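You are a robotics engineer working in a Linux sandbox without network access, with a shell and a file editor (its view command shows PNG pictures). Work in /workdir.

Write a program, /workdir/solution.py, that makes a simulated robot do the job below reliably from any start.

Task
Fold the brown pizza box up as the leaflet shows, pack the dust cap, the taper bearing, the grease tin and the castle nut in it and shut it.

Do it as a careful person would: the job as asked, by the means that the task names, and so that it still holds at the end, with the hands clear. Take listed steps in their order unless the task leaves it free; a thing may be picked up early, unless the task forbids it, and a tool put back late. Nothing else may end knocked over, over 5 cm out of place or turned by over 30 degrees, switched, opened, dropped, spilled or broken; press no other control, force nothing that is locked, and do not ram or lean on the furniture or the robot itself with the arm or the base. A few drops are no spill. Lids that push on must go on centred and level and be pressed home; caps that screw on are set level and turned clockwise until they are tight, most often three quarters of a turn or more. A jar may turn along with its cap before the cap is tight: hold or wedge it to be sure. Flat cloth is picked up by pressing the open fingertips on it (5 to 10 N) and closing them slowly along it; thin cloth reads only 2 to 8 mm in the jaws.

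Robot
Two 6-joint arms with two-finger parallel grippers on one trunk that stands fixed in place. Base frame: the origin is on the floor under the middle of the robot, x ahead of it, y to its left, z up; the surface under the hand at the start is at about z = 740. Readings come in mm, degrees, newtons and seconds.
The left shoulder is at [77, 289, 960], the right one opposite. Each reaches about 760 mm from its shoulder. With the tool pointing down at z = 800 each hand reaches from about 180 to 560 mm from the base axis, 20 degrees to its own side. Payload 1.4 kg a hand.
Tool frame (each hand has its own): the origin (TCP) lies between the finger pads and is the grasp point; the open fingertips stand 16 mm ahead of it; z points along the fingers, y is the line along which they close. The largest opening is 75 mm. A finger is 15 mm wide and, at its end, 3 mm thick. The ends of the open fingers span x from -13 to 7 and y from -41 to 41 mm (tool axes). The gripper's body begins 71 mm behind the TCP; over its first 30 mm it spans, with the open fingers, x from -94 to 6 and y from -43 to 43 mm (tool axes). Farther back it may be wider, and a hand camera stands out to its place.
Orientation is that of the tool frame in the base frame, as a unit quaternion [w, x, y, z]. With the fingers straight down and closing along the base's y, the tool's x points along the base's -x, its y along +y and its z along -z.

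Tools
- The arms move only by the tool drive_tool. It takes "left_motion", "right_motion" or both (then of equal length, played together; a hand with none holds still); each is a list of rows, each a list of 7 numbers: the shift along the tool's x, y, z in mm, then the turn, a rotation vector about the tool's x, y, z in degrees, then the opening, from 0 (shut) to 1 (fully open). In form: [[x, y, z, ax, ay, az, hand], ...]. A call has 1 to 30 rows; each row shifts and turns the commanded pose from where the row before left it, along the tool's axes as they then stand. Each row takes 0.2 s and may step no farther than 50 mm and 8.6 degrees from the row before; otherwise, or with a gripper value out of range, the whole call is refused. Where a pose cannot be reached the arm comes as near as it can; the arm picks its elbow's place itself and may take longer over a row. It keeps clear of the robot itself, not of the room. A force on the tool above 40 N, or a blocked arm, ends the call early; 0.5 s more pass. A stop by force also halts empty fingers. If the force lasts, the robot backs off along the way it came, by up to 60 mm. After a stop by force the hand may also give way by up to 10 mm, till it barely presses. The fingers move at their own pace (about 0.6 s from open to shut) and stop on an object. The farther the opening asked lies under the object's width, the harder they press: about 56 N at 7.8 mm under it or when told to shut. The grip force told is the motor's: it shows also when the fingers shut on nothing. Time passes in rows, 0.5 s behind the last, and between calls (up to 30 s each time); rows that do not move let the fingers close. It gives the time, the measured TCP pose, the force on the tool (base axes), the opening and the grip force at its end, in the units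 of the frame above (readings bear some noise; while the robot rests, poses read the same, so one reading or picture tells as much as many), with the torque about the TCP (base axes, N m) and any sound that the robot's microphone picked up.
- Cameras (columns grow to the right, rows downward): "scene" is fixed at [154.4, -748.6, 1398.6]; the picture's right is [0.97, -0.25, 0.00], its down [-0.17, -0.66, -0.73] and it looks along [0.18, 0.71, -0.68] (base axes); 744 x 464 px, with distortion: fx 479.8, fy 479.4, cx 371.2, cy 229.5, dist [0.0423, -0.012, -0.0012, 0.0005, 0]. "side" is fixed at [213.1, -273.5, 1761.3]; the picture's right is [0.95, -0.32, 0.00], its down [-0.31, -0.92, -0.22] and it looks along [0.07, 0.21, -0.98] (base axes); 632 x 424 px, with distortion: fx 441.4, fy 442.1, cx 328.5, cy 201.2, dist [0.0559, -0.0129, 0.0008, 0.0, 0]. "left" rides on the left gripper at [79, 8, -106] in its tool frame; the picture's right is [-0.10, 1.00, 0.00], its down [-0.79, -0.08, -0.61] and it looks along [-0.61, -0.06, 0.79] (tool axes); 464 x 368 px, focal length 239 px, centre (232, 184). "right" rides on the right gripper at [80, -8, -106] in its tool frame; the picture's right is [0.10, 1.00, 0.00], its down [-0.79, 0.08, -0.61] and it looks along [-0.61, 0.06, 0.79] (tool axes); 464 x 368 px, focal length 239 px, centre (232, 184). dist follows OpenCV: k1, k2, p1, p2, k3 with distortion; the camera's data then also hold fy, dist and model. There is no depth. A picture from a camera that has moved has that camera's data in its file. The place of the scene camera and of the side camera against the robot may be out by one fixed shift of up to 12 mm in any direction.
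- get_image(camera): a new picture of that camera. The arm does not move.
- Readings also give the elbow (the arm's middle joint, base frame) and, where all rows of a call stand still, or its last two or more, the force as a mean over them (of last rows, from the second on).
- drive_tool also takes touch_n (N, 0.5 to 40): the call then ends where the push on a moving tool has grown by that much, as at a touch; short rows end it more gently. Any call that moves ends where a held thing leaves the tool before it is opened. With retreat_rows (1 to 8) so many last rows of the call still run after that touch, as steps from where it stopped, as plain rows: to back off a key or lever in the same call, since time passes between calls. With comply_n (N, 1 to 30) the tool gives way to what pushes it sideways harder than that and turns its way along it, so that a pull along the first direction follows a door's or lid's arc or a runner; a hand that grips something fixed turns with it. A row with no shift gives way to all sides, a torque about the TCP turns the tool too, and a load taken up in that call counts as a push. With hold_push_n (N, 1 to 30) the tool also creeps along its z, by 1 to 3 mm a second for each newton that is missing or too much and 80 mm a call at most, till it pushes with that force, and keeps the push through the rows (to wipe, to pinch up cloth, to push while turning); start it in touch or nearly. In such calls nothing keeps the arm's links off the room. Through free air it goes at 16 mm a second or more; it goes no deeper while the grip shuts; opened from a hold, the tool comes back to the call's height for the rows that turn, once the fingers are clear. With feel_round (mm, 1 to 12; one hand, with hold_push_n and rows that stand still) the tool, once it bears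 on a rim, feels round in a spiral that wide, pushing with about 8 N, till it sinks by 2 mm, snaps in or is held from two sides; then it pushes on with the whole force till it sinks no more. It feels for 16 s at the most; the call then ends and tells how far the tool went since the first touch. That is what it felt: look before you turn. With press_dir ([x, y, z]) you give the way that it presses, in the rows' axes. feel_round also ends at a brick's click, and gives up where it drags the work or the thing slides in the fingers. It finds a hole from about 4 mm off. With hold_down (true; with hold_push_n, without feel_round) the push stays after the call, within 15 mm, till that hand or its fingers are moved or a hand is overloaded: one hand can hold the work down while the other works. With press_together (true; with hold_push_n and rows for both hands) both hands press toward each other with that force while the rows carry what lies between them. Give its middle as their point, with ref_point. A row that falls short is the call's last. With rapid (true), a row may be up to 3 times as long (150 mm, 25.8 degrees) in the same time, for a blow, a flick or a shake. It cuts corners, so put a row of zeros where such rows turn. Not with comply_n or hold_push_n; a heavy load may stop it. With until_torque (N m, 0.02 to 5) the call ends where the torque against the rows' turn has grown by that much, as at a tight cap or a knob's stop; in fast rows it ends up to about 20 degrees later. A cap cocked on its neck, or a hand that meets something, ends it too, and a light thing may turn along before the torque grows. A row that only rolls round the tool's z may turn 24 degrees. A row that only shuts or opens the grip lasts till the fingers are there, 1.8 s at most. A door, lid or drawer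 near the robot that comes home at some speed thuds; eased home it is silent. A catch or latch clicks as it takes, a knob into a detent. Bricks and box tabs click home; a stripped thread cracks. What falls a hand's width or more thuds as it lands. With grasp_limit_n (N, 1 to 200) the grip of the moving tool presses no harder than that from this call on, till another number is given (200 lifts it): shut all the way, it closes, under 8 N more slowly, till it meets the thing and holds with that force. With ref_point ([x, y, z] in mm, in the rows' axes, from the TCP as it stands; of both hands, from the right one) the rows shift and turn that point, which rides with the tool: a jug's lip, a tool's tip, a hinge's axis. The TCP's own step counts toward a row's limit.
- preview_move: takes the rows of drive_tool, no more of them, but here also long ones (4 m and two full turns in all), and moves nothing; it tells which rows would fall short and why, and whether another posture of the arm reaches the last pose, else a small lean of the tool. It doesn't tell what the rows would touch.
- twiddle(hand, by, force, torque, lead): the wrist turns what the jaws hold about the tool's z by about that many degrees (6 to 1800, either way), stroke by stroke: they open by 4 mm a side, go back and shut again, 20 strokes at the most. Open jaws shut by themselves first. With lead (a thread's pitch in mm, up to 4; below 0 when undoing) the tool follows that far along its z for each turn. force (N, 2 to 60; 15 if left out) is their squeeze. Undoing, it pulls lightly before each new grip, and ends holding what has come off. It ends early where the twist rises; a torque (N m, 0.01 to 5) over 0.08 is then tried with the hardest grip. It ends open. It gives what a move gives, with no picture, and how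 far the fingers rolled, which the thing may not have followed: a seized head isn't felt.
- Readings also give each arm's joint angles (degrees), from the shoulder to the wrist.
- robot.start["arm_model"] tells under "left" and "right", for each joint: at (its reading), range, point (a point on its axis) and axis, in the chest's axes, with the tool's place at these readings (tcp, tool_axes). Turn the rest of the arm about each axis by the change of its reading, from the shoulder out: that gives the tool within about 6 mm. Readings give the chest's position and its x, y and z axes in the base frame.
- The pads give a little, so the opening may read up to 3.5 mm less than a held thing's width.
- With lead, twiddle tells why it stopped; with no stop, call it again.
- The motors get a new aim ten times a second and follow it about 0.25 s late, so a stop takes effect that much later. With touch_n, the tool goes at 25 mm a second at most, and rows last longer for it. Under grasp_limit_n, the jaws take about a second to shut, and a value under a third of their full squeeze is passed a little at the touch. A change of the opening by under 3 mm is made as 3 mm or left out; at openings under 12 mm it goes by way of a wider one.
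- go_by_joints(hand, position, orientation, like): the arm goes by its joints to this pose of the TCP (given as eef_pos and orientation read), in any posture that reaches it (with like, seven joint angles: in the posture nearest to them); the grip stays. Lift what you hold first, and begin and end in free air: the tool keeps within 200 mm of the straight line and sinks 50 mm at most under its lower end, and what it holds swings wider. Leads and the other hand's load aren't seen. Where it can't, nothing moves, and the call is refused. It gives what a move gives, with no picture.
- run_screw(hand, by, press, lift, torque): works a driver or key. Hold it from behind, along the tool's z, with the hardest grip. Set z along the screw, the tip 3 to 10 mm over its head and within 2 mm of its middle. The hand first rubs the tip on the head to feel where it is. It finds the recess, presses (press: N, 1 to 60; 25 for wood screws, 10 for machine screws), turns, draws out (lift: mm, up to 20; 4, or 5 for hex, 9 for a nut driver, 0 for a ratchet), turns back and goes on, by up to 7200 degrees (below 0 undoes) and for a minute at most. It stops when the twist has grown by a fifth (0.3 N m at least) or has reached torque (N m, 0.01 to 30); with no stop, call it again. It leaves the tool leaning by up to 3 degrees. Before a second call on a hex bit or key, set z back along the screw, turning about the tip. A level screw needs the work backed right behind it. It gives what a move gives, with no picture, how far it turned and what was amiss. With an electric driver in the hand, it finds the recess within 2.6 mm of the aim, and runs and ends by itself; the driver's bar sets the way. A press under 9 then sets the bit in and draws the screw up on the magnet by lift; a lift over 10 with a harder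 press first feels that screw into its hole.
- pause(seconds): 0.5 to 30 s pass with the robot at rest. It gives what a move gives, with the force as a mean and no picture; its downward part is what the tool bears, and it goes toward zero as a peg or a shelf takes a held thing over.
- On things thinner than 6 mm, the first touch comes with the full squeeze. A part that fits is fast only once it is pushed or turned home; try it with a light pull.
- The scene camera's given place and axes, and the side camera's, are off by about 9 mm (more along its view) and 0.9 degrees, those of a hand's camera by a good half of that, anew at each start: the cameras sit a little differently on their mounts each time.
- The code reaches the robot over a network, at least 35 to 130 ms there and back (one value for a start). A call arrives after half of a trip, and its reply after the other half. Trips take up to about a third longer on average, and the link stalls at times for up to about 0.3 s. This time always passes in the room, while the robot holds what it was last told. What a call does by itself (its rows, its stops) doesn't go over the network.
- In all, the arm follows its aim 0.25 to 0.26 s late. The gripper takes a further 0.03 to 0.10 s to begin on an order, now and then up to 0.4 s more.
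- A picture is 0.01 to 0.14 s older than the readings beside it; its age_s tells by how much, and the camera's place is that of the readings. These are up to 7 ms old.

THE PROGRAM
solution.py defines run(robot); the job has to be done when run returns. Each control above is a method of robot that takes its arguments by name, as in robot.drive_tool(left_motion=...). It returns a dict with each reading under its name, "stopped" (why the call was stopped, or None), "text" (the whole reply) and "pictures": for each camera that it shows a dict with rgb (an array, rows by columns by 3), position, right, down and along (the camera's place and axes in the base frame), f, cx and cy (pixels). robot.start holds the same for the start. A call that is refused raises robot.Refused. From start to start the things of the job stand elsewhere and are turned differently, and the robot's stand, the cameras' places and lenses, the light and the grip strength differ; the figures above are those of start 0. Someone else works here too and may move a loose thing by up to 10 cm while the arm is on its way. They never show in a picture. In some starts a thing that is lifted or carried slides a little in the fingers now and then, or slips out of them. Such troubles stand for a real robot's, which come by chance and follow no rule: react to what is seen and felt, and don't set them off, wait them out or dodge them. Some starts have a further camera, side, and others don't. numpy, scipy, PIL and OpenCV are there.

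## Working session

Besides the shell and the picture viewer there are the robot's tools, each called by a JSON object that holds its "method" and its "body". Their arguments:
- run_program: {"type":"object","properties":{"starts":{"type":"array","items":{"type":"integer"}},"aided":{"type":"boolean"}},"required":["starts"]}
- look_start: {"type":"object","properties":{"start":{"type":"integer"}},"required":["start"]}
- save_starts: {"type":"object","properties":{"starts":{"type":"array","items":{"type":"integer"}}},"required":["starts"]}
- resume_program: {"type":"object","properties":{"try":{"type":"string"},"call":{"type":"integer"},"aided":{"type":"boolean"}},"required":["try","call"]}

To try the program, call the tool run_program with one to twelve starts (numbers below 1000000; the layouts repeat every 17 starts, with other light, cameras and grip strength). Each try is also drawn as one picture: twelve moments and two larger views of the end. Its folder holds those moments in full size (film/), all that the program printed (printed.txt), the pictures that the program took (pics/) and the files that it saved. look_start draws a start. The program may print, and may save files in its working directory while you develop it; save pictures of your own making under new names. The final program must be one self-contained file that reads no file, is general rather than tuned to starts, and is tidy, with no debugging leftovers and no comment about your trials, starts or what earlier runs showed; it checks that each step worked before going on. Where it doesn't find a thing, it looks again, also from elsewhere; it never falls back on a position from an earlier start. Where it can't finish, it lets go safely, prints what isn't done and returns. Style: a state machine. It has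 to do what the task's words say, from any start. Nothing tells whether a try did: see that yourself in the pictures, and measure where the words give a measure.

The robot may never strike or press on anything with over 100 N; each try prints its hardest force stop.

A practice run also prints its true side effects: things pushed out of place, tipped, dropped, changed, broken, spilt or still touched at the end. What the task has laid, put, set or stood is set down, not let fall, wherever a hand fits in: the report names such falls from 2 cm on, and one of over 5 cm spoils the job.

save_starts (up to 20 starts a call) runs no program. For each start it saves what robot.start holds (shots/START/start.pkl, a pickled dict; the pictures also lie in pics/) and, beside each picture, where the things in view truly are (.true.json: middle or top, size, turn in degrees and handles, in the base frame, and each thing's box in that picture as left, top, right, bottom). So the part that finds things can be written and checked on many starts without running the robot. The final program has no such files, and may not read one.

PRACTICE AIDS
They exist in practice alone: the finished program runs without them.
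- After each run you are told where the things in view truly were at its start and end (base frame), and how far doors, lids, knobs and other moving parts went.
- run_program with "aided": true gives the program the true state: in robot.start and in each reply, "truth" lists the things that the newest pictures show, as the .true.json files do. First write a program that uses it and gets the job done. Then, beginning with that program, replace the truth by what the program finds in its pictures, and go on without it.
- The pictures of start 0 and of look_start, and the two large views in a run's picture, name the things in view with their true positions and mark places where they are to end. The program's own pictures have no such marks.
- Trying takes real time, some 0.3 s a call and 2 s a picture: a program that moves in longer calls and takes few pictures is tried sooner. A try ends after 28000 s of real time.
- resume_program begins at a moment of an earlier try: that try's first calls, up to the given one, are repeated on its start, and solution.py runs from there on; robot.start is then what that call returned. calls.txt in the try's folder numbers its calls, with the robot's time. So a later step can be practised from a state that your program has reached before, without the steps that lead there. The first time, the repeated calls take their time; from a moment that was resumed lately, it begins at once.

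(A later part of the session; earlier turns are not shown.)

```bash
cd /workdir; cat w/core.py w/shape.py
```

```text
import re

import numpy as np
import cv2
from scipy.spatial import cKDTree
from scipy.spatial.transform import Rotation

# ---------------------------------------------------------------- geometry

UP = np.array([0.0, 0.0, 1.0])


def sin(degrees):
    return np.sin(np.radians(degrees))


def cos(degrees):
    return np.cos(np.radians(degrees))


def tan(degrees):
    return np.tan(np.radians(degrees))


def vec(*values):
    return np.array(values, float)


def norm(v):
    return float(np.linalg.norm(v))


def unit(v):
    return np.asarray(v, float) / norm(v)


def limited(v, most):
    return v * min(1.0, most / max(norm(v), 1e-9))


def rotation(rotvec):
    """Matrix of a rotation vector given in degrees."""
    return cv2.Rodrigues(np.radians(np.asarray(rotvec, float)))[0]


def rotvec(matrix):
    skew = vec(matrix[2, 1] - matrix[1, 2], matrix[0, 2] - matrix[2, 0], matrix[1, 0] - matrix[0, 1]) / 2
    if np.trace(matrix) < 0:
        return np.degrees(Rotation.from_matrix(matrix).as_rotvec())
    return skew * np.degrees(np.arctan2(norm(skew), (np.trace(matrix) - 1) / 2)) / max(norm(skew), 1e-12)


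def axes(z, x):
    """Tool axes with the fingers along z and the camera side towards x."""
    z = unit(z)
    y = unit(np.cross(z, x))
    return np.column_stack([np.cross(y, z), y, z])


def wrap(degrees):
    return (degrees + 180.0) % 360.0 - 180.0


def camera_pose(shot):
    return np.array(shot["position"], float), axes(shot["along"], shot["right"])


class Trouble(Exception):
    """A step has not gone as planned."""


# -------------------------------------------------------------------- arms

JOINTS = [0, 1, 3, 4, 5, 6]
JOINT_STIFFNESS = vec(250, 380, 240, 22, 14.5, 11)  # N m per radian
TIP = vec(0, 0, 16)
OPEN = 75.0
TABLE = 740.0
NO_FORCE = np.zeros(3)
PLATFORM_FRONT, PLATFORM_LOW, PLATFORM_TOP = 170.0, 800.0, 860.0  # the slab that the arms stand on

# Shapes in the tool's axes, from the fingertips; a ball is x, y, z and a radius. A finger's y counts from its pad.
FINGER_HULL = np.array([(6, 0, 0), (6, 3, 0), (-5, 0, 0), (-5, 3, 0), (6, 0, -74), (6, 28, -74), (-94, 0, -74), (-94, 24, -74)])
PALM_HULL = np.array([(x, y, z) for x in (-94, 2) for y in (-42, 42) for z in (-83, -110)])
FINGER_BALLS = np.array([(0, 1.5, -5, 6), (-6, 3, -20, 11), (-8, 8, -42, 13), (-34, 8, -48, 14), (-8, 12, -62, 14),
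                         (-44, 12, -64, 14), (-78, 12, -74, 14)])
HAND_BALLS = np.array([(x, y, z, 12) for x in (-82, -44, -6) for y in (-40, 0, 40) for z in (-81, -108)]
                      + [(85, 0, -131, 22), (40, 0, -136, 12), (-44, 0, -146, 34), (-44, 0, -181, 38)], float)


def both_fingers(shape, opening):
    shape = shape + np.eye(shape.shape[1])[1] * opening / 2
    return shape, shape * (1 - 2 * np.eye(shape.shape[1])[1])


class Way:
    """A waypoint: the point between the fingertips, tool axes, opening in mm, the force to exert,
    and the pace in mm per row at which it is approached."""

    def __init__(self, tip, turn, grip, force=NO_FORCE, pace=None):
        self.tip, self.turn, self.pace = np.array(tip, float), turn, pace
        self.grip, self.force = float(grip), np.array(force, float)

    def but(self, shift=0.0, **changes):
        values = dict(tip=self.tip + shift, turn=self.turn, grip=self.grip, force=self.force)
        return Way(**{**values, **changes})

    def towards(self, other, share):
        turn = self.turn @ rotation(rotvec(self.turn.T @ other.turn) * share)
        mix = lambda a, b: a + (b - a) * share
        return Way(mix(self.tip, other.tip), turn, mix(self.grip, other.grip), mix(self.force, other.force))


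class Arm:
    """One arm: its kinematics, the errors of its readings, and its springy joints."""

    def __init__(self, start, name):
        model, chest = start["arm_model"][name], np.array(start["chest position"])
        self.name = name
        self.zero = np.array(model["at"])[JOINTS]
        self.limits = np.array(model["range"])[JOINTS]
        self.points = np.array(model["point"])[JOINTS] + chest
        self.hinges = np.array([unit(axis) for axis in np.array(model["axis"])[JOINTS]])
        self.tcp = np.array(model["tcp"]) + chest
        left, _, right = np.linalg.svd(np.array(model["tool_axes"]).T)
        self.tool = left @ right
        self.errors = np.zeros(18)  # joint offsets, shift and turn of the shoulder, shift and turn of the camera
        self.read(start)
        (tcp, turn), (eye, facing) = self.reading, camera_pose(start["pictures"][name])
        self.mount = (eye - tcp) @ turn - TIP, turn.T @ facing
        self.settle(min(self.width, OPEN))

    def forward(self, joints):
        """TCP, tool axes, and a point and the direction of each joint's axis."""
        turn, shift, points, hinges = np.eye(3), np.zeros(3), [], []
        for point, hinge, angle in zip(self.points, self.hinges, joints - self.zero):
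            points.append(turn @ point + shift)
            hinges.append(turn @ hinge)
            step = rotation(hinge * angle)
            shift = turn @ (point - step @ point) + shift
            turn = turn @ step
        return turn @ self.tcp + shift, turn @ self.tool, np.array(points), np.array(hinges)

    def inverse(self, tcp, turn, joints, margin=0.0, rounds=60):
        for _ in range(rounds):
            at, held, points, hinges = self.forward(joints)
            miss = np.r_[tcp - at, 200 * np.radians(rotvec(turn @ held.T))]
            if norm(miss) < 0.03:
                break
            jacobian = np.vstack([np.cross(hinges, at - points).T, 200 * hinges.T])
            step = np.degrees(jacobian.T @ np.linalg.solve(jacobian @ jacobian.T + 25 * np.eye(6), miss))
            joints = joints + step * min(1.0, 15 / np.abs(step).max())
            joints = np.clip(joints, self.limits[:, 0] + margin, self.limits[:, 1] - margin)
        return joints, norm(miss)

    def true_pose(self, joints, errors=None):
        """Where the fingertips truly are at these joint readings."""
        errors = self.errors if errors is None else errors
        tcp, turn = self.forward(joints + errors[:6])[:2]
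        base, shoulder = rotation(errors[9:12]), self.points[0]
        return base @ (tcp + turn @ TIP - shoulder) + shoulder + errors[6:9], base @ turn

    def camera(self, joints, errors=None):
        """Where the hand's camera truly is at these joint readings."""
        errors = self.errors if errors is None else errors
        tip, turn = self.true_pose(joints, errors)
        return tip + turn @ (self.mount[0] + errors[12:15]), turn @ rotation(errors[15:18]) @ self.mount[1]

    def joints_for(self, way, near):
        """The joint readings at which the fingertips are truly at a waypoint, and by how much they miss."""
        base, shoulder = rotation(self.errors[9:12]), self.points[0]
        turn = base.T @ way.turn
        tcp = base.T @ (way.tip - self.errors[6:9] - shoulder) + shoulder - turn @ TIP
        joints, miss = self.inverse(tcp, turn, near + self.errors[:6], margin=-10)
        return joints - self.errors[:6], miss

    def tip_jacobian(self, joints):
        tcp, turn, points, hinges = self.forward(joints)
        return np.cross(hinges, tcp + turn @ TIP - points).T / 1000

    def stiffness(self):
        """Stiffness at the fingertips, in N per mm."""
        jacobian = self.tip_jacobian(self.aim_joints)
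        return np.linalg.inv(jacobian @ np.diag(1 / JOINT_STIFFNESS) @ jacobian.T) / 1000

    def read(self, reply):
        w, x, y, z = reply[self.name + "_orientation"]
        self.reading = np.array(reply[self.name + "_eef_pos"]), Rotation.from_quat([x, y, z, w]).as_matrix()
        self.joints = self.inverse(*self.reading, np.array(reply[self.name + "_joint angles"])[JOINTS], -10, 4)[0]
        self.width = reply[self.name + "_width"]
        self.squeeze = reply[self.name + "_finger_force"]
        self.load = np.array(reply[self.name + "_contact_force"])

    def settle(self, grip):
        """Take the measured pose as the commanded one."""
        self.command, self.aim_joints = self.reading, self.joints
        self.aim = Way(*self.true_pose(self.joints), grip)

    @property
    def now(self):
        return Way(*self.true_pose(self.joints), self.width)

    def leeway(self, ways):
        """The least margin along waypoints: to the joints' limits in degrees, and to the robot's platform."""
        joints, least = self.aim_joints * vec(1, 1, 1, 1, 1, 0), 99.0
        for way in ways:
            joints, miss = self.joints_for(way, joints)
            x, _, z = (way.tip + HAND_BALLS[:, :3] @ way.turn.T).T
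            gaps = np.hypot(np.maximum(0, x - PLATFORM_FRONT), z - np.clip(z, PLATFORM_LOW, PLATFORM_TOP))
            least = min(least, *(joints - self.limits[:, 0] - 2), *(self.limits[:, 1] - joints - 2), 99 - 100 * miss,
                        *(gaps - HAND_BALLS[:, 3]) / 3, *(z - HAND_BALLS[:, 3] - TABLE) / 1.5)
        return least

    def balls(self, way, near):
        """Balls that enclose the fingers, the hand and the forearm at a waypoint, and the joints there."""
        joints = self.joints_for(way, near)[0]
        tcp, turn, points, _ = self.forward(joints + self.errors[:6])
        forearm = (np.linspace(points[2], points[3], 6) - tcp) @ turn - TIP
        balls = np.vstack([*both_fingers(FINGER_BALLS, way.grip), HAND_BALLS, np.c_[forearm, np.full(6, 38)]])
        return np.c_[way.tip + balls[:, :3] @ way.turn.T, balls[:, 3]], joints

    def swing(self, start, end):
        """Waypoints from start to end along which the joints move evenly and the fingertips do not sink."""
        first = self.joints_for(start, self.aim_joints)[0]
        last = self.joints_for(end, first * vec(1, 1, 1, 1, 1, 0))[0]
        count, ways = 1 + int(max(np.abs(last - first).max() / 14, norm(end.tip - start.tip) / 30)), []
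        for share in np.arange(1, count) / count:
            tip, turn = self.true_pose(first + share * (last - first))
            tip[2] = max(tip[2], min(start.tip[2], end.tip[2]))
            ways.append(start.towards(end, share).but(tip=tip, turn=turn))
        return ways + [end]

    def reaches(self, way):
        return self.leeway([way]) > 3

    def solve(self, way, near):
        """Joint readings at a waypoint, and the joint command that exerts its force there."""
        joints, miss = self.joints_for(way, near)
        loaded = joints + np.degrees(self.tip_jacobian(joints).T @ way.force / JOINT_STIFFNESS)
        if miss > 1 or (loaded < self.limits[:, 0] + 1).any() or (loaded > self.limits[:, 1] - 1).any():
            raise Trouble(f"the {self.name} hand cannot reach {way.tip.round()}")
        return joints, loaded


class Body:
    """Moves both arms along waypoints."""

    def __init__(self, robot):
        self.robot = robot
        self.arms = [Arm(robot.start, name) for name in ("left", "right")]
        self.reply = robot.start
        self.clicks = 0

    def take(self, reply):
        self.reply = reply
        for arm in self.arms:
            arm.read(reply)
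        return reply

    def plan(self, paths, mm, degrees):
        """Rows for each arm with the waypoint that each leads to, and the aim that stands after the last."""
        state = {arm: (arm.aim, arm.aim_joints, arm.command) for arm in paths}
        rows = []
        for index in range(max(map(len, paths.values()))):
            legs = {arm: (state[arm][0], path[min(index, len(path) - 1)]) for arm, path in paths.items()}
            count = max(max(norm(b.tip - a.tip) / (b.pace or mm), norm(rotvec(a.turn.T @ b.turn)) / degrees,
                            norm(b.force - a.force) / 5) for a, b in legs.values())
            count = max(1, int(np.ceil(count - 0.01)))
            for step in range(1, count + 1):
                goals = {}
                for arm, (a, b) in legs.items():
                    way = a.towards(b, step / count)
                    joints, loaded = arm.solve(way, state[arm][1])
                    goals[arm] = way, joints, arm.forward(loaded)[:2]
                moves = {arm: (goals[arm][2][0] - state[arm][2][0], rotvec(state[arm][2][1].T @ goals[arm][2][1]))
                         for arm in paths}
                parts = 1 + int(max(max(norm(shift) / 48, norm(turn) / 8.4) for shift, turn in moves.values()))
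                for part in range(parts):
                    row = {"waypoint": index}
                    for arm, (shift, turn) in moves.items():
                        held = state[arm][2][1] @ rotation(turn * part / parts)
                        grip = np.clip(goals[arm][0].grip / OPEN, 0, 1)
                        row[arm] = [float(x) for x in (*held.T @ shift / parts, *turn / parts, grip)]
                    rows.append(row)
                state = goals
        return rows, state

    def move(self, paths, mm=30, degrees=7, carrying=False, **options):
        """Play the paths (arm: waypoints) together. A stop raises Trouble."""
        rows, state = self.plan(paths, mm, degrees)
        for first in range(0, len(rows), 30):
            motions = {arm.name + "_motion": [row[arm] for row in rows[first:first + 30]] for arm in paths}
            reply = self.take(self.robot.drive_tool(**motions, **options))
            self.clicks += "click" in reply["text"]
            if reply["stopped"] or "out of reach" in reply["text"]:
                for arm in paths:
                    arm.settle(min(arm.width, OPEN))
                slip = re.search(r"row (\d+).*left the tool", reply["stopped"] or "")
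                if slip and not carrying:
                    index = rows[first + int(slip.group(1)) - 1]["waypoint"]
                    rest = {arm: path[min(index, len(path) - 1):] for arm, path in paths.items()}
                    return self.move(rest, mm, degrees, **options)
                raise Trouble(reply["stopped"] or [l for l in reply["text"].split("\n") if "reach" in l][0])
        for arm in paths:
            arm.aim, arm.aim_joints, arm.command = state[arm]

    def correction(self, arm, gain=0.7, level=False):
        """The added force that would bring the fingertips to their aim; if level, without any push down."""
        miss, stiffness = arm.aim.tip - arm.now.tip, arm.stiffness()
        if level:
            return limited(gain * np.r_[np.linalg.solve(np.linalg.inv(stiffness)[:2, :2], miss[:2]), 0], 5)
        return limited(gain * stiffness @ miss, 4)
from core import *

# ----------------------------------------------------------------- the box
# Box frame: u runs across, away from the robot; v towards the lid; w up from the table.

CARD = 3.0


def halves(*points):
    """An outline that is the same on both sides of the middle line."""
    return [*points, *[(-u, v) for u, v in points[::-1]]]


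def net():
    """The panels of the blank: name, parent, a point on the crease, the way the panel points from it, its outline."""
    inner = halves((81, -146.5), (78, -195), (62, -195), (60, -198), (32, -198), (30, -195))
    panels = [("base", None, (0, 0), (0, 0), halves((84, -89), (84, 89))),
              ("front", "base", (0, -89), (0, -1), halves((85.5, -89), (85.5, -140))),
              ("top", "front", (0, -140), (0, -1), halves((81, -140), (81, -146.5))),
              ("inner", "top", (0, -146.5), (0, -1), inner),
              ("back", "base", (0, 89), (0, 1), halves((84, 89), (84, 140))),
              ("lid", "back", (0, 140), (0, 1), halves((79.5, 140), (79.5, 308))),
              ("flap", "lid", (0, 308), (0, 1), halves((75, 308), (63, 352)))]
    ear = [(87, 86), (133, 86), (133, 125), (123, 145), (87, 145)]
    wing = [(79.5, 143), (88, 146), (96.2, 153.5), (110.8, 171.7), (122.6, 194.5), (122.6, 286), (79.5, 302.7)]
    for s, side in ((-1, "near"), (1, "far")):
        panels.append((side, "base", (84 * s, 0), (s, 0), [(84 * s, -86), (135 * s, -86), (135 * s, 86), (84 * s, 86)]))
        for end, name in ((-1, "front"), (1, "back")):
            panels.append((f"{side} {name} ear", side, (0, 86 * end), (0, end), [(s * u, end * v) for u, v in ear]))
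        panels.append((f"{side} wing", "lid", (79.5 * s, 0), (s, 0), [(s * u, v) for u, v in wing]))
    return panels


def net_map():
    """The number of the panel at each half millimetre of the flat blank, or -1."""
    chart = np.full((1200, 600), -1, np.int16)
    for number, panel in enumerate(NET):
        cv2.fillPoly(chart, [np.round(2 * (np.array(panel[4]) + MAP_CORNER)).astype(np.int32)], number)
    return chart


def net_rims():
    """Points all round each panel: the panel's number, the point, the way along the rim and the way out."""
    rims = []
    for number, panel in enumerate(NET):
        outline = np.c_[panel[4], np.zeros(len(panel[4]))]
        sense = np.sign(np.cross(outline, np.roll(outline, -1, 0))[:, 2].sum())
        for a, b in zip(outline, np.roll(outline, -1, 0)):
            along = unit(b - a)
            rims += [(number, a + far * along, along, sense * np.cross(along, UP))
                     for far in np.arange(4, norm(b - a) - 3.9, 4.0)]
    return [np.array(column) for column in zip(*rims)]


NET = net()
PANELS = [panel[0] for panel in NET]
MAP_CORNER = vec(150, 220)
NET_MAP = net_map()
RIM_PANEL, RIM_POINT, RIM_ALONG, RIM_OUT = net_rims()
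FACE_CELLS = np.argwhere(NET_MAP[::20, ::20] >= 0) * 20
FACE_PANEL, FACE_POINT = NET_MAP[tuple(FACE_CELLS.T)], np.c_[FACE_CELLS[:, ::-1] / 2 - MAP_CORNER, 0 * FACE_CELLS[:, 0]]


class Box:
    """Where the box lies, and how far each crease is bent. With flip -1 the lid points to the robot's right."""

    def __init__(self, x, y, yaw, flip, angles=()):
        self.centre, self.yaw, self.flip = vec(x, y, TABLE), yaw, flip
        self.angles = {**dict.fromkeys(PANELS[1:], 0.0), **dict(angles)}

    def changed(self, changes):
        """A copy with amounts added to any of x, y, yaw and the creases' angles."""
        more = lambda name: changes.get(name, 0.0)
        return Box(self.centre[0] + more("x"), self.centre[1] + more("y"), self.yaw + more("yaw"), self.flip,
                   {name: angle + more(name) for name, angle in self.angles.items()})

    def basis(self):
        return rotation(UP * self.yaw) * vec(1, self.flip, 1)

    def direction(self, d):
        return self.basis() @ np.array(d, float)

    def point(self, p):
        return self.centre + self.direction(p)

    def local(self, points):
        return (points - self.centre) @ self.basis()

    def frames(self):
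        """For each panel the matrix and the shift that carry the flat blank's middle plane into the room."""
        turns, shifts = [self.basis()], [self.centre + UP * CARD / 2]
        for name, parent, crease, outward, _ in NET[1:]:
            turn, shift, crease = turns[PANELS.index(parent)], shifts[PANELS.index(parent)], vec(*crease, 0)
            fold = rotation(vec(outward[1], -outward[0], 0) * self.angles[name])
            turns.append(turn @ fold)
            shifts.append(shift + turn @ (crease - fold @ crease))
        return np.array(turns), np.array(shifts)

    def place(self, panels, points):
        """Where points of the flat blank are in the room."""
        turns, shifts = self.frames()
        return np.einsum("nij,nj->ni", turns[panels], points) + shifts[panels]

    def cloud(self):
        return self.place(np.r_[RIM_PANEL, FACE_PANEL], np.r_[RIM_POINT, FACE_POINT])

    def hit(self, eye, rays):
        """After how many of their lengths rays from the eye first meet the card."""
        first = np.full(len(rays), np.inf)
        for number, (turn, shift) in enumerate(zip(*self.frames())):
            start, heading = (eye - shift) @ turn, rays @ turn
            for face in (-CARD / 2, 0, CARD / 2):
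                far = (face - start[2]) / np.where(np.abs(heading[:, 2]) < 1e-6, 1e-6, heading[:, 2])
                cell = np.round(2 * (start[:2] + far[:, None] * heading[:, :2] + MAP_CORNER))
                u, v = np.clip(cell, 0, (599, 1199)).astype(int).T
                first = np.where((NET_MAP[v, u] == number) & (far > 0), np.minimum(first, far), first)
        return first

    def rims(self, eye):
        """The rims as seen from the eye: their outermost points on the flat blank and in the room, and the way
        that leads outward across the line of sight."""
        turns, shifts = (part[RIM_PANEL] for part in self.frames())
        carry = lambda vectors: np.einsum("nij,nj->ni", turns, vectors)
        middle = carry(RIM_POINT) + shifts
        across = np.cross(middle - eye, carry(RIM_ALONG))
        across *= (np.sign((across * carry(RIM_OUT)).sum(1)) / (np.linalg.norm(across, axis=1) + 1e-9))[:, None]
        face = np.sign((across * turns[:, :, 2]).sum(1))[:, None] * CARD / 2
        return RIM_POINT + face * UP, middle + face * turns[:, :, 2], across

    def outline(self, eye, clear=5.0):
        """The rims that stand against the background, with so many mm clear of card beside them."""
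        flat, points, across = self.rims(eye)
        keep = np.ones(len(points), bool)
        for gap in (0.7, clear / 2, clear):
            keep[keep] = np.isinf(self.hit(eye, (points + gap * across - eye)[keep]))
        return RIM_PANEL[keep], flat[keep], points[keep], across[keep]
```

```bash
cd /workdir; cat w/sight.py w/room.py
```

```text
from shape import *

# ------------------------------------------------------------------- sight

TABLE_TONE, CARD_TONE = 0.27, 0.68  # on a scale from 0, the table's blue, to 1, the card's brown


def descend(misses, spreads, scale, start=None, rounds=2):
    """The changes, of the given prior spreads, that make the misses small; a miss far beyond scale counts little.
    Also gives the information matrix and the misses that remain."""
    x = np.zeros(len(spreads)) if start is None else start
    for _ in range(rounds):
        left = misses(x)
        slope = np.array([(misses(x + 0.01 * step) - left) / 0.01 for step in np.eye(len(x))]).T
        for _ in range(8):
            weighted = slope.T / (1 + (left / scale) ** 2)
            information = weighted @ slope + np.diag(spreads ** -2.0)
            step = -np.linalg.solve(information, weighted @ left + x / spreads ** 2)
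            x, left = x + step, left + slope @ step
    return x, information, left


class Picture:
    """A picture, with the place and the axes of the camera that took it."""

    def __init__(self, shot, arm=None):
        self.eye, self.turn = arm.camera(arm.joints) if arm else camera_pose(shot)
        self.focal, self.middle = vec(shot["f"], shot.get("fy", shot["f"])), vec(shot["cx"], shot["cy"])
        self.distortion = shot.get("dist", (0.0,) * 5)
        logs = np.log(cv2.GaussianBlur(shot["rgb"].astype(np.float32), (0, 0), 0.7) + 8)
        self.light, warmth = logs.mean(2), logs[..., 0] - logs[..., 2]
        bluish = warmth[(warmth < -0.13) & (self.light > 4.2)]
        self.tone = (warmth - (float(np.median(bluish)) if len(bluish) > 3000 else -0.33)) / 0.72
        self.red = logs[..., 0] - logs[..., 1]
        smooth = cv2.GaussianBlur(self.light, (0, 0), 0.7)
        self.busy = np.hypot(cv2.Sobel(smooth, -1, 1, 0), cv2.Sobel(smooth, -1, 0, 1)) / 8
        self.open = np.ones(warmth.shape, np.float32)
        if arm:
            hand = arm.now
            for hull in (*both_fingers(FINGER_HULL, hand.grip), PALM_HULL):
                corners = cv2.convexHull(self.project(hand.tip + hull @ hand.turn.T).astype(np.int32))
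                cv2.polylines(cv2.fillPoly(self.open, [corners], 0), [corners], True, 0, 15)

    def project(self, points, nudge=np.zeros(6)):
        """Pixels of points, as if the camera were shifted and turned by nudge along its own axes."""
        seen = ((points - self.eye) @ self.turn - nudge[:3]) @ rotation(nudge[3:])
        depth = np.maximum(seen[..., 2], 0.4 * np.abs(seen[..., :2]).max(-1) + 1e-6)
        x, y = seen[..., 0] / depth, seen[..., 1] / depth
        k1, k2, p1, p2, k3 = self.distortion
        square = np.minimum(x * x + y * y, 1.5)
        gain = 1 + square * (k1 + square * (k2 + square * k3))
        bent = (x * gain + 2 * p1 * x * y + p2 * (square + 2 * x * x), y * gain + 2 * p2 * x * y + p1 * (square + 2 * y * y))
        return np.stack(bent, -1) * self.focal + self.middle

    def nudge(self, nudge):
        self.eye, self.turn = self.eye + self.turn @ nudge[:3], self.turn @ rotation(nudge[3:])

    def sample(self, layer, pixels):
        """A layer's values at a table of pixels; NaN outside the picture and on the camera's own gripper."""
        pixels = pixels.astype(np.float32)
        values, shown = (cv2.remap(image, pixels, None, cv2.INTER_LINEAR) for image in (layer, self.open))
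        return np.where(shown > 0.99, values, np.nan)

    def plan_view(self, points):
        """The pixels of a table of points; those seen too much from the side are put outside the picture."""
        rays = points - self.eye
        steep = np.hypot(rays[..., 0], rays[..., 1]) < -1.5 * rays[..., 2]
        return np.where(steep[..., None], self.project(points), -9.0)

    def match(self, box, window):
        """Look across the box's outline, window pixels each way, for the step from card to table.
        Gives the rims where there is one, its pixels and normals, and how many rims lie in the picture."""
        panels, flat, points, across = box.outline(self.eye, max(5.0, window / 2))
        pixels = self.project(points)
        normals = self.project(points + across) - pixels
        along = self.project(points + np.cross(across, points - self.eye) / 200) - pixels
        along /= np.linalg.norm(along, axis=1, keepdims=True) + 1e-9
        normals -= along * (normals * along).sum(1, keepdims=True)
        normals /= np.linalg.norm(normals, axis=1, keepdims=True) + 1e-9
        offsets = np.arange(-window - 3, window + 3.1, 0.25)
        tones = self.sample(self.tone, pixels[:, None] + offsets[:, None] * normals[:, None])
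        steps = np.where((tones[:, :-24] > CARD_TONE) & (tones[:, 24:] < TABLE_TONE), tones[:, 8:-16] - tones[:, 16:-8], 0)
        steps = np.nan_to_num(steps) * np.exp(-(offsets[12:-12] / window) ** 2 / 3)
        found, shown = steps.max(1) > 0.12, np.isfinite(tones[:, len(offsets) // 2])
        marks = pixels + offsets[steps.argmax(1) + 12, None] * normals
        return (panels[found], flat[found], marks[found], normals[found]), int(shown.sum())


def search(box, picture, reach, turn, blur):
    """Try the box at all places within reach, turned by up to turn degrees either way. Gives the best, and the
    share of its outline that then has card blur mm inside it and table blur mm outside."""
    _, _, points, across = box.outline(picture.eye, 2 * blur)
    pairs = np.array([points - blur * across, points + blur * across])[:, ::1 + len(points) // 110] - box.centre
    steps = np.arange(-(reach // blur), reach // blur + 0.5) * blur
    shifts = np.stack(np.meshgrid(steps, steps, 0.0), -1).reshape(-1, 1, 3)
    kind = (picture.tone > CARD_TONE).astype(np.float32) - (picture.tone < TABLE_TONE)
    best = -1.0, {}
    for yaw in np.linspace(-turn, turn, 1 + 2 * int(np.ceil(4 * turn / blur))):
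        inside, outside = (np.nan_to_num(picture.sample(kind, picture.project(box.centre + shifts + side)))
                           for side in pairs @ rotation(UP * yaw).T)
        scores = ((inside > 0.5) & (outside < -0.5)).mean(1) - 0.5 * (inside < -0.5).mean(1)
        x, y, _ = shifts[scores.argmax(), 0]
        best = max(best, (scores.max(), {"x": x, "y": y, "yaw": yaw}), key=lambda found: found[0])
    return box.changed(best[1]), best[0]


def fit(box, pictures, spreads, wobble, windows):
    """Lay the box's outline on the pictures by changing what spreads names, and each camera's pose by about
    wobble (mm, degrees). Gives the box, the cameras' nudges, the information matrix and the share that fits."""
    names, count = list(spreads), len(spreads)
    priors = np.r_[list(spreads.values()), np.tile(np.repeat(wobble, 3), len(pictures))]
    x, eyes = np.zeros(len(priors)), [(picture.eye, picture.turn) for picture in pictures]
    changed = lambda x: box.changed(dict(zip(names, x)))

    def misses(x):
        return np.concatenate([
            ((picture.project(changed(x).place(panels, flat), nudge) - marks) * normals).sum(1)
            for picture, nudge, ((panels, flat, marks, normals), _) in zip(pictures, x[count:].reshape(-1, 6), matches)])

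    for window in windows:
        matches = []
        for picture, nudge, eye in zip(pictures, x[count:].reshape(-1, 6), eyes):
            picture.nudge(nudge)
            matches.append(picture.match(changed(x), window))
            picture.eye, picture.turn = eye
        x, information, left = descend(misses, priors, max(0.6, window / 6), x, rounds=1)
    share = (np.abs(left) < 1.2).sum() / max(1, sum(shown for _, shown in matches))
    return changed(x), x[count:].reshape(-1, 6), information, share, int((np.abs(left) < 1.2).sum())


class Calibration:
    """Finds the errors of both arms' readings from their cameras' views of the flat blank."""

    SPREADS = vec(1, 1.5, 1.5, 4, 3, 3, 14, 8, 6, 1, 1, 1, 6, 6, 6, 0.6, 0.6, 0.6)
    SCATTER = np.diag(np.repeat([0.4, 0.12], 3) ** 2)

    def __init__(self, arms):
        self.arms, self.views, self.places = arms, [], []

    def begin(self, box):
        """The blank lies somewhere new."""
        self.places.append(box)

    def forget(self):
        """Drop the views of the blank's last place."""
        self.places.pop()
        self.views = [view for view in self.views if view["place"] < len(self.places)]
        self.solve()

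    def add(self, arm, picture):
        box = self.places[-1]
        for reach in (0, 72):
            found = search(box, picture, reach, 10, 12)[0] if reach else box
            _, nudges, information, share, count = fit(found, [picture], {}, (30, 5), (20, 12, 6, 3, 2))
            if share > 0.55 and count > 60:
                picture.nudge(nudges[0])
                weight = np.linalg.cholesky(np.linalg.inv(4 * np.linalg.inv(information) + self.SCATTER)).T
                self.views.append(dict(arm=arm, joints=arm.joints, place=len(self.places) - 1, weight=weight,
                                       eye=found.local(picture.eye), turn=found.basis().T @ picture.turn))
                self.solve()
                return True
        return False

    def solve(self):
        """Gives how badly each view fits, in units of its own scatter."""
        def unpack(x):
            moves = [dict(zip(("x", "y", "yaw"), move)) for move in x[36:].reshape(-1, 3)]
            return dict(zip(self.arms, x[:36].reshape(2, 18))), [box.changed(move) for box, move in zip(self.places, moves)]

        def misses(x):
            (errors, places), rows = unpack(x), [np.zeros(0)]
            for view in self.views:
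                (eye, turn), box = view["arm"].camera(view["joints"], errors[view["arm"]]), places[view["place"]]
                shift, twist = (box.local(eye) - view["eye"]) @ view["turn"], view["turn"].T @ box.basis().T @ turn
                rows.append(view["weight"] @ np.r_[shift, rotvec(twist)])
            return np.concatenate(rows)

        spreads = np.r_[self.SPREADS, self.SPREADS, np.tile((60, 60, 10), len(self.places))]
        x = np.r_[self.arms[0].errors, self.arms[1].errors, np.zeros(3 * len(self.places))]
        for scale in (40, 2.5):
            x, _, left = descend(misses, spreads, scale, x, rounds=1)
        errors, self.places = unpack(x)
        for arm in self.arms:
            arm.errors = errors[arm]
        return np.sqrt((left.reshape(-1, 6) ** 2).mean(1))


def grid(low, high, step, height):
    return np.stack(np.meshgrid(np.arange(low[0], high[0], step), np.arange(low[1], high[1], step), float(height),
                                indexing="ij"), -1)[:, :, 0]


def disc(outer, inner=-1.0):
    """A filter that averages over a disc or a ring."""
    span = np.arange(-int(outer), int(outer) + 1)
    shape = (np.hypot(span[:, None], span) <= outer) & (np.hypot(span[:, None], span) > inner)
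    return (shape / shape.sum()).astype(np.float32)


def spot_parts(picture, box, low, high, floor=TABLE):
    """The small round things between two corners that stand out from the table or the card: a list of
    (name, middle, how clearly it stands out)."""
    points = grid(low, high, 2.0, floor + 11)
    pixels = picture.plan_view(points)
    tone, light, red, busy = (picture.sample(layer, pixels) for layer in (picture.tone, picture.light, picture.red, picture.busy))
    coarse = points[::2, ::2] - picture.eye
    boxed = np.isfinite(box.hit(picture.eye, coarse.reshape(-1, 3))).reshape(coarse.shape[:2]).astype(np.uint8)
    boxed = cv2.resize(cv2.dilate(boxed, None), tone.shape[::-1]) > 0
    plain = (tone < TABLE_TONE) | (boxed & (tone > CARD_TONE) & (tone < 1.75) & (red < 0.45))
    seen = np.isfinite(tone).astype(np.float32)
    odd = np.nan_to_num(np.maximum(~plain, np.clip((busy - 0.03) / 0.04, 0, 1))).astype(np.float32) * seen
    mean = lambda layer, shape: cv2.filter2D(layer, -1, shape, borderType=cv2.BORDER_CONSTANT)
    scores = []
    for radius in (8, 13):
        inside, around = disc(radius), disc(radius + 9, radius + 4)
        score = mean(odd, inside) - 1.2 * mean(odd, around) / (mean(seen, around) + 1e-3)
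        scores.append(score * (mean(seen, disc(radius + 2)) > 0.99) * (mean(seen, around) > 0.6))
    best, found = np.maximum(*scores), []
    while best.max() > 0.5:
        cell = np.unravel_index(best.argmax(), best.shape)
        big, middle = scores[1][cell] > scores[0][cell] - 0.1, points[cell]
        for _ in range(3):
            apart = np.linalg.norm(points - middle, axis=2)
            weight = odd * (apart < (34 if big else 24))
            middle = np.einsum("ij,ijk->k", weight, points) / weight.sum()
        core = apart < (18 if big else 14)
        name = ("castle nut" if not big else "grease tin" if np.nanmean(red[core]) > 0.25 else
                "taper bearing" if np.nanstd(light[core]) > 0.25 else "dust cap")
        found.append((name, middle, float(best[cell]), [round(float(v),2) for v in (np.nanmean(red[core]),np.nanmean(tone[core]),np.nanstd(light[core]),np.nanmean(busy[core]),scores[0][cell],scores[1][cell])]))
        best[apart < 40] = 0
    return found
from sight import *

# ------------------------------------------------------- moving and looking


def leaflet_wall(ys, feet):
    """Points on the leaflet, which leans back from its foot."""
    return np.array([(foot + 0.33 * height, y, TABLE + height) for y, foot in zip(ys, feet) for height in range(0, 270, 12)])


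class Worker:
    """Knows what is in the room, gets the hands about in it, and looks at it."""

    def __init__(self, robot):
        self.robot, self.body = robot, Body(robot)
        self.calibration = Calibration(self.body.arms)
        self.box, self.parts = None, []
        self.wall = leaflet_wall(np.arange(-700, 700, 12), np.full(120, 530))

    # ---- the box's frame
    def at(self, u, v, w=0.0):
        return self.box.point(vec(u, v, w))

    def held(self, z, x):
        return axes(self.box.direction(z), self.box.direction(x))

    def leaning(self, side, lean, outward=(0, 0, 0), tilt=0.0):
        """Tool axes for a hand that leans to its camera's side, and tilts outward."""
        return self.held(-UP - vec(*side) * tan(lean) - vec(*outward) * tan(tilt) / cos(lean), side)

    # ---- moving
    def go(self, arm, *ways, **options):
        self.body.move({arm: list(ways)}, **options)

    def gap(self, arm, ways, box=True):
        """How near the hand comes, along waypoints, to the box, the leaflet, or the other hand."""
        other = next(a for a in self.body.arms if a is not arm)
        theirs, joints, least = other.balls(other.aim, other.aim_joints)[0], arm.aim_joints * vec(1, 1, 1, 1, 1, 0), 99.0
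        things = cKDTree(np.vstack([self.wall, self.box.cloud()]) if self.box and box else self.wall)
        for way in ways:
            balls, joints = arm.balls(way, joints)
            apart = np.linalg.norm(balls[:, None, :3] - theirs[:, :3], axis=2) - theirs[:, 3] - 8
            least = min(least, (np.minimum(things.query(balls[:, :3])[0], apart.min(1)) - balls[:, 3]).min())
        return least

    def travel(self, arm, way, clear=70.0):
        """Go up, across and down to a waypoint, as low as is safe, if need be by way of the hand's resting place."""
        start, best = arm.aim.but(force=NO_FORCE), (-np.inf, [])
        for stops in ([], [self.rest(arm)]):
            for more_up, more_down in ((0, 0), (40, 40), (90, 0), (0, 90), (90, 90), (150, 150)):
                lifted = start.but(UP * max(0.0, TABLE + clear + more_up - start.tip[2]))
                above = way.but(UP * max(0.0, TABLE + clear + more_down - way.tip[2]))
                legs = [lifted, *stops, above]
                path = [lifted, *[step for a, b in zip(legs, legs[1:]) for step in arm.swing(a, b)]]
                safety = min(3 * arm.leeway(path), self.gap(arm, path[1:-1]), 12.0)
                if safety > best[0]:
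                    best = safety, path
                if safety == 12.0:
                    break
            if best[0] > 6:
                break
        if best[0] < 0:
            raise Trouble(f"the {arm.name} hand finds no free way to {way.tip.round()}")
        near = way.but(UP * min(best[1][-1].tip[2] - way.tip[2], 12.0))
        self.go(arm, *best[1], near, way.but(pace=4))

    def rest(self, arm):
        side = 1 if arm.name == "left" else -1
        return Way(vec(290, side * 330, TABLE + 190), axes(-UP, vec(-1, 0.5 * side, 0)), arm.aim.grip)

    def park(self, arm):
        self.travel(arm, self.rest(arm).but(grip=0))

    # ---- looking
    def picture(self, camera):
        """A new picture from a hand's camera, or from a fixed one given by its name."""
        arm = None if isinstance(camera, str) else camera
        name = arm.name if arm else camera
        return Picture(self.robot.get_image(camera=name)["pictures"][name], arm)

    def sighting(self, arm, eye, target, side):
        """The waypoint at which the hand's camera is at eye, on this side of the hand, and faces target;
        nearer to it if the arm does not reach so high."""
        sight, side = unit(target - eye), unit(side)
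        outward = unit(side - sight * (side @ sight))
        turn = axes(sight * cos(26) + outward * sin(26), outward)
        ways = [Way(eye + nearer * sight - turn @ arm.mount[0], turn, 0) for nearer in range(0, 120, 15)]
        return next((way for way in ways if arm.reaches(way)), ways[0])

    def find_blank(self):
        """Search all pictures for the flat blank, whichever way its lid points."""
        cameras = [name for name in ("scene", "side") if name in self.robot.start["pictures"]]
        pictures = [self.picture(camera) for camera in (*cameras, *self.body.arms)]
        box, score = max((search(Box(410, 0, 0, flip), picture, 240, 90, 20) for flip in (1, -1) for picture in pictures),
                         key=lambda found: found[1])
        if score < 0.4:
            raise Trouble("the blank is not to be seen")
        return box

    def varied_views(self, arm, count, margin):
        """Poses as varied as those of the work, from which the hand's camera sees much of the blank."""
        side, chance, ways = 1 if arm.name == "left" else -1, np.random.default_rng(len(self.calibration.views)), []
        lens = Picture(self.robot.start["pictures"][arm.name], arm)
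        for _ in range(4000):
            tip = vec(chance.uniform(260, 460), side * chance.uniform(-90, 300), TABLE + chance.uniform(50 + margin, 200))
            heading = side * chance.uniform(-45, 110)
            way = Way(tip, axes(vec(*chance.uniform(-0.7, 0.7, 2), -1), vec(-cos(heading), sin(heading), 0)), 0)
            lens.eye, lens.turn = way.tip + way.turn @ arm.mount[0], way.turn @ arm.mount[1]
            points = self.box.outline(lens.eye)[2]
            shown = np.isfinite(lens.sample(lens.tone, lens.project(points)[None]))[0]
            if shown.sum() > 130 and 3 * arm.leeway([way]) > margin and self.gap(arm, [way]) > margin:
                ways.append(way)
                if len(ways) == count:
                    break
        return sorted(ways, key=lambda way: way.turn[1, 0] * side)

    def calibrate(self, count, margin):
        """Show each camera the flat blank from several poses; the first arm looks again last, in case the blank was
        moved meanwhile. Tells whether the views agree."""
        first, second = self.body.arms
        self.calibration.begin(self.box)
        added = []
        for arm, views in ((first, count - 2), (second, count), (first, 2)):
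            for way in self.varied_views(arm, views, margin):
                self.travel(arm, way)
                added.append(self.calibration.add(arm, self.picture(arm)))
                self.box = self.calibration.places[-1]
                for each in self.body.arms:
                    each.aim = Way(*each.true_pose(each.aim_joints), each.aim.grip)
            self.park(arm)
        good = self.calibration.solve()[len(self.calibration.views) - sum(added):] < 3
        agreed = good.sum() >= max(1.4 * count, 0.85 * len(good)) and any(added[-2:]) and good[-1]
        if not agreed:
            self.calibration.forget()
        return agreed

    def survey_views(self, arm):
        side = 1 if arm.name == "left" else -1
        return [self.sighting(arm, vec(x, side * y, TABLE + high), vec(to_x, side * to_y, TABLE), vec(-1, side * heading, 0))
                for x, y, high, to_x, to_y, heading in ((190, 360, 390, 330, 400, -0.2), (270, 330, 370, 550, 420, -0.3),
                                                        (260, 160, 370, 520, 110, 0.2), (180, 150, 390, 310, 110, 0.2))]
```

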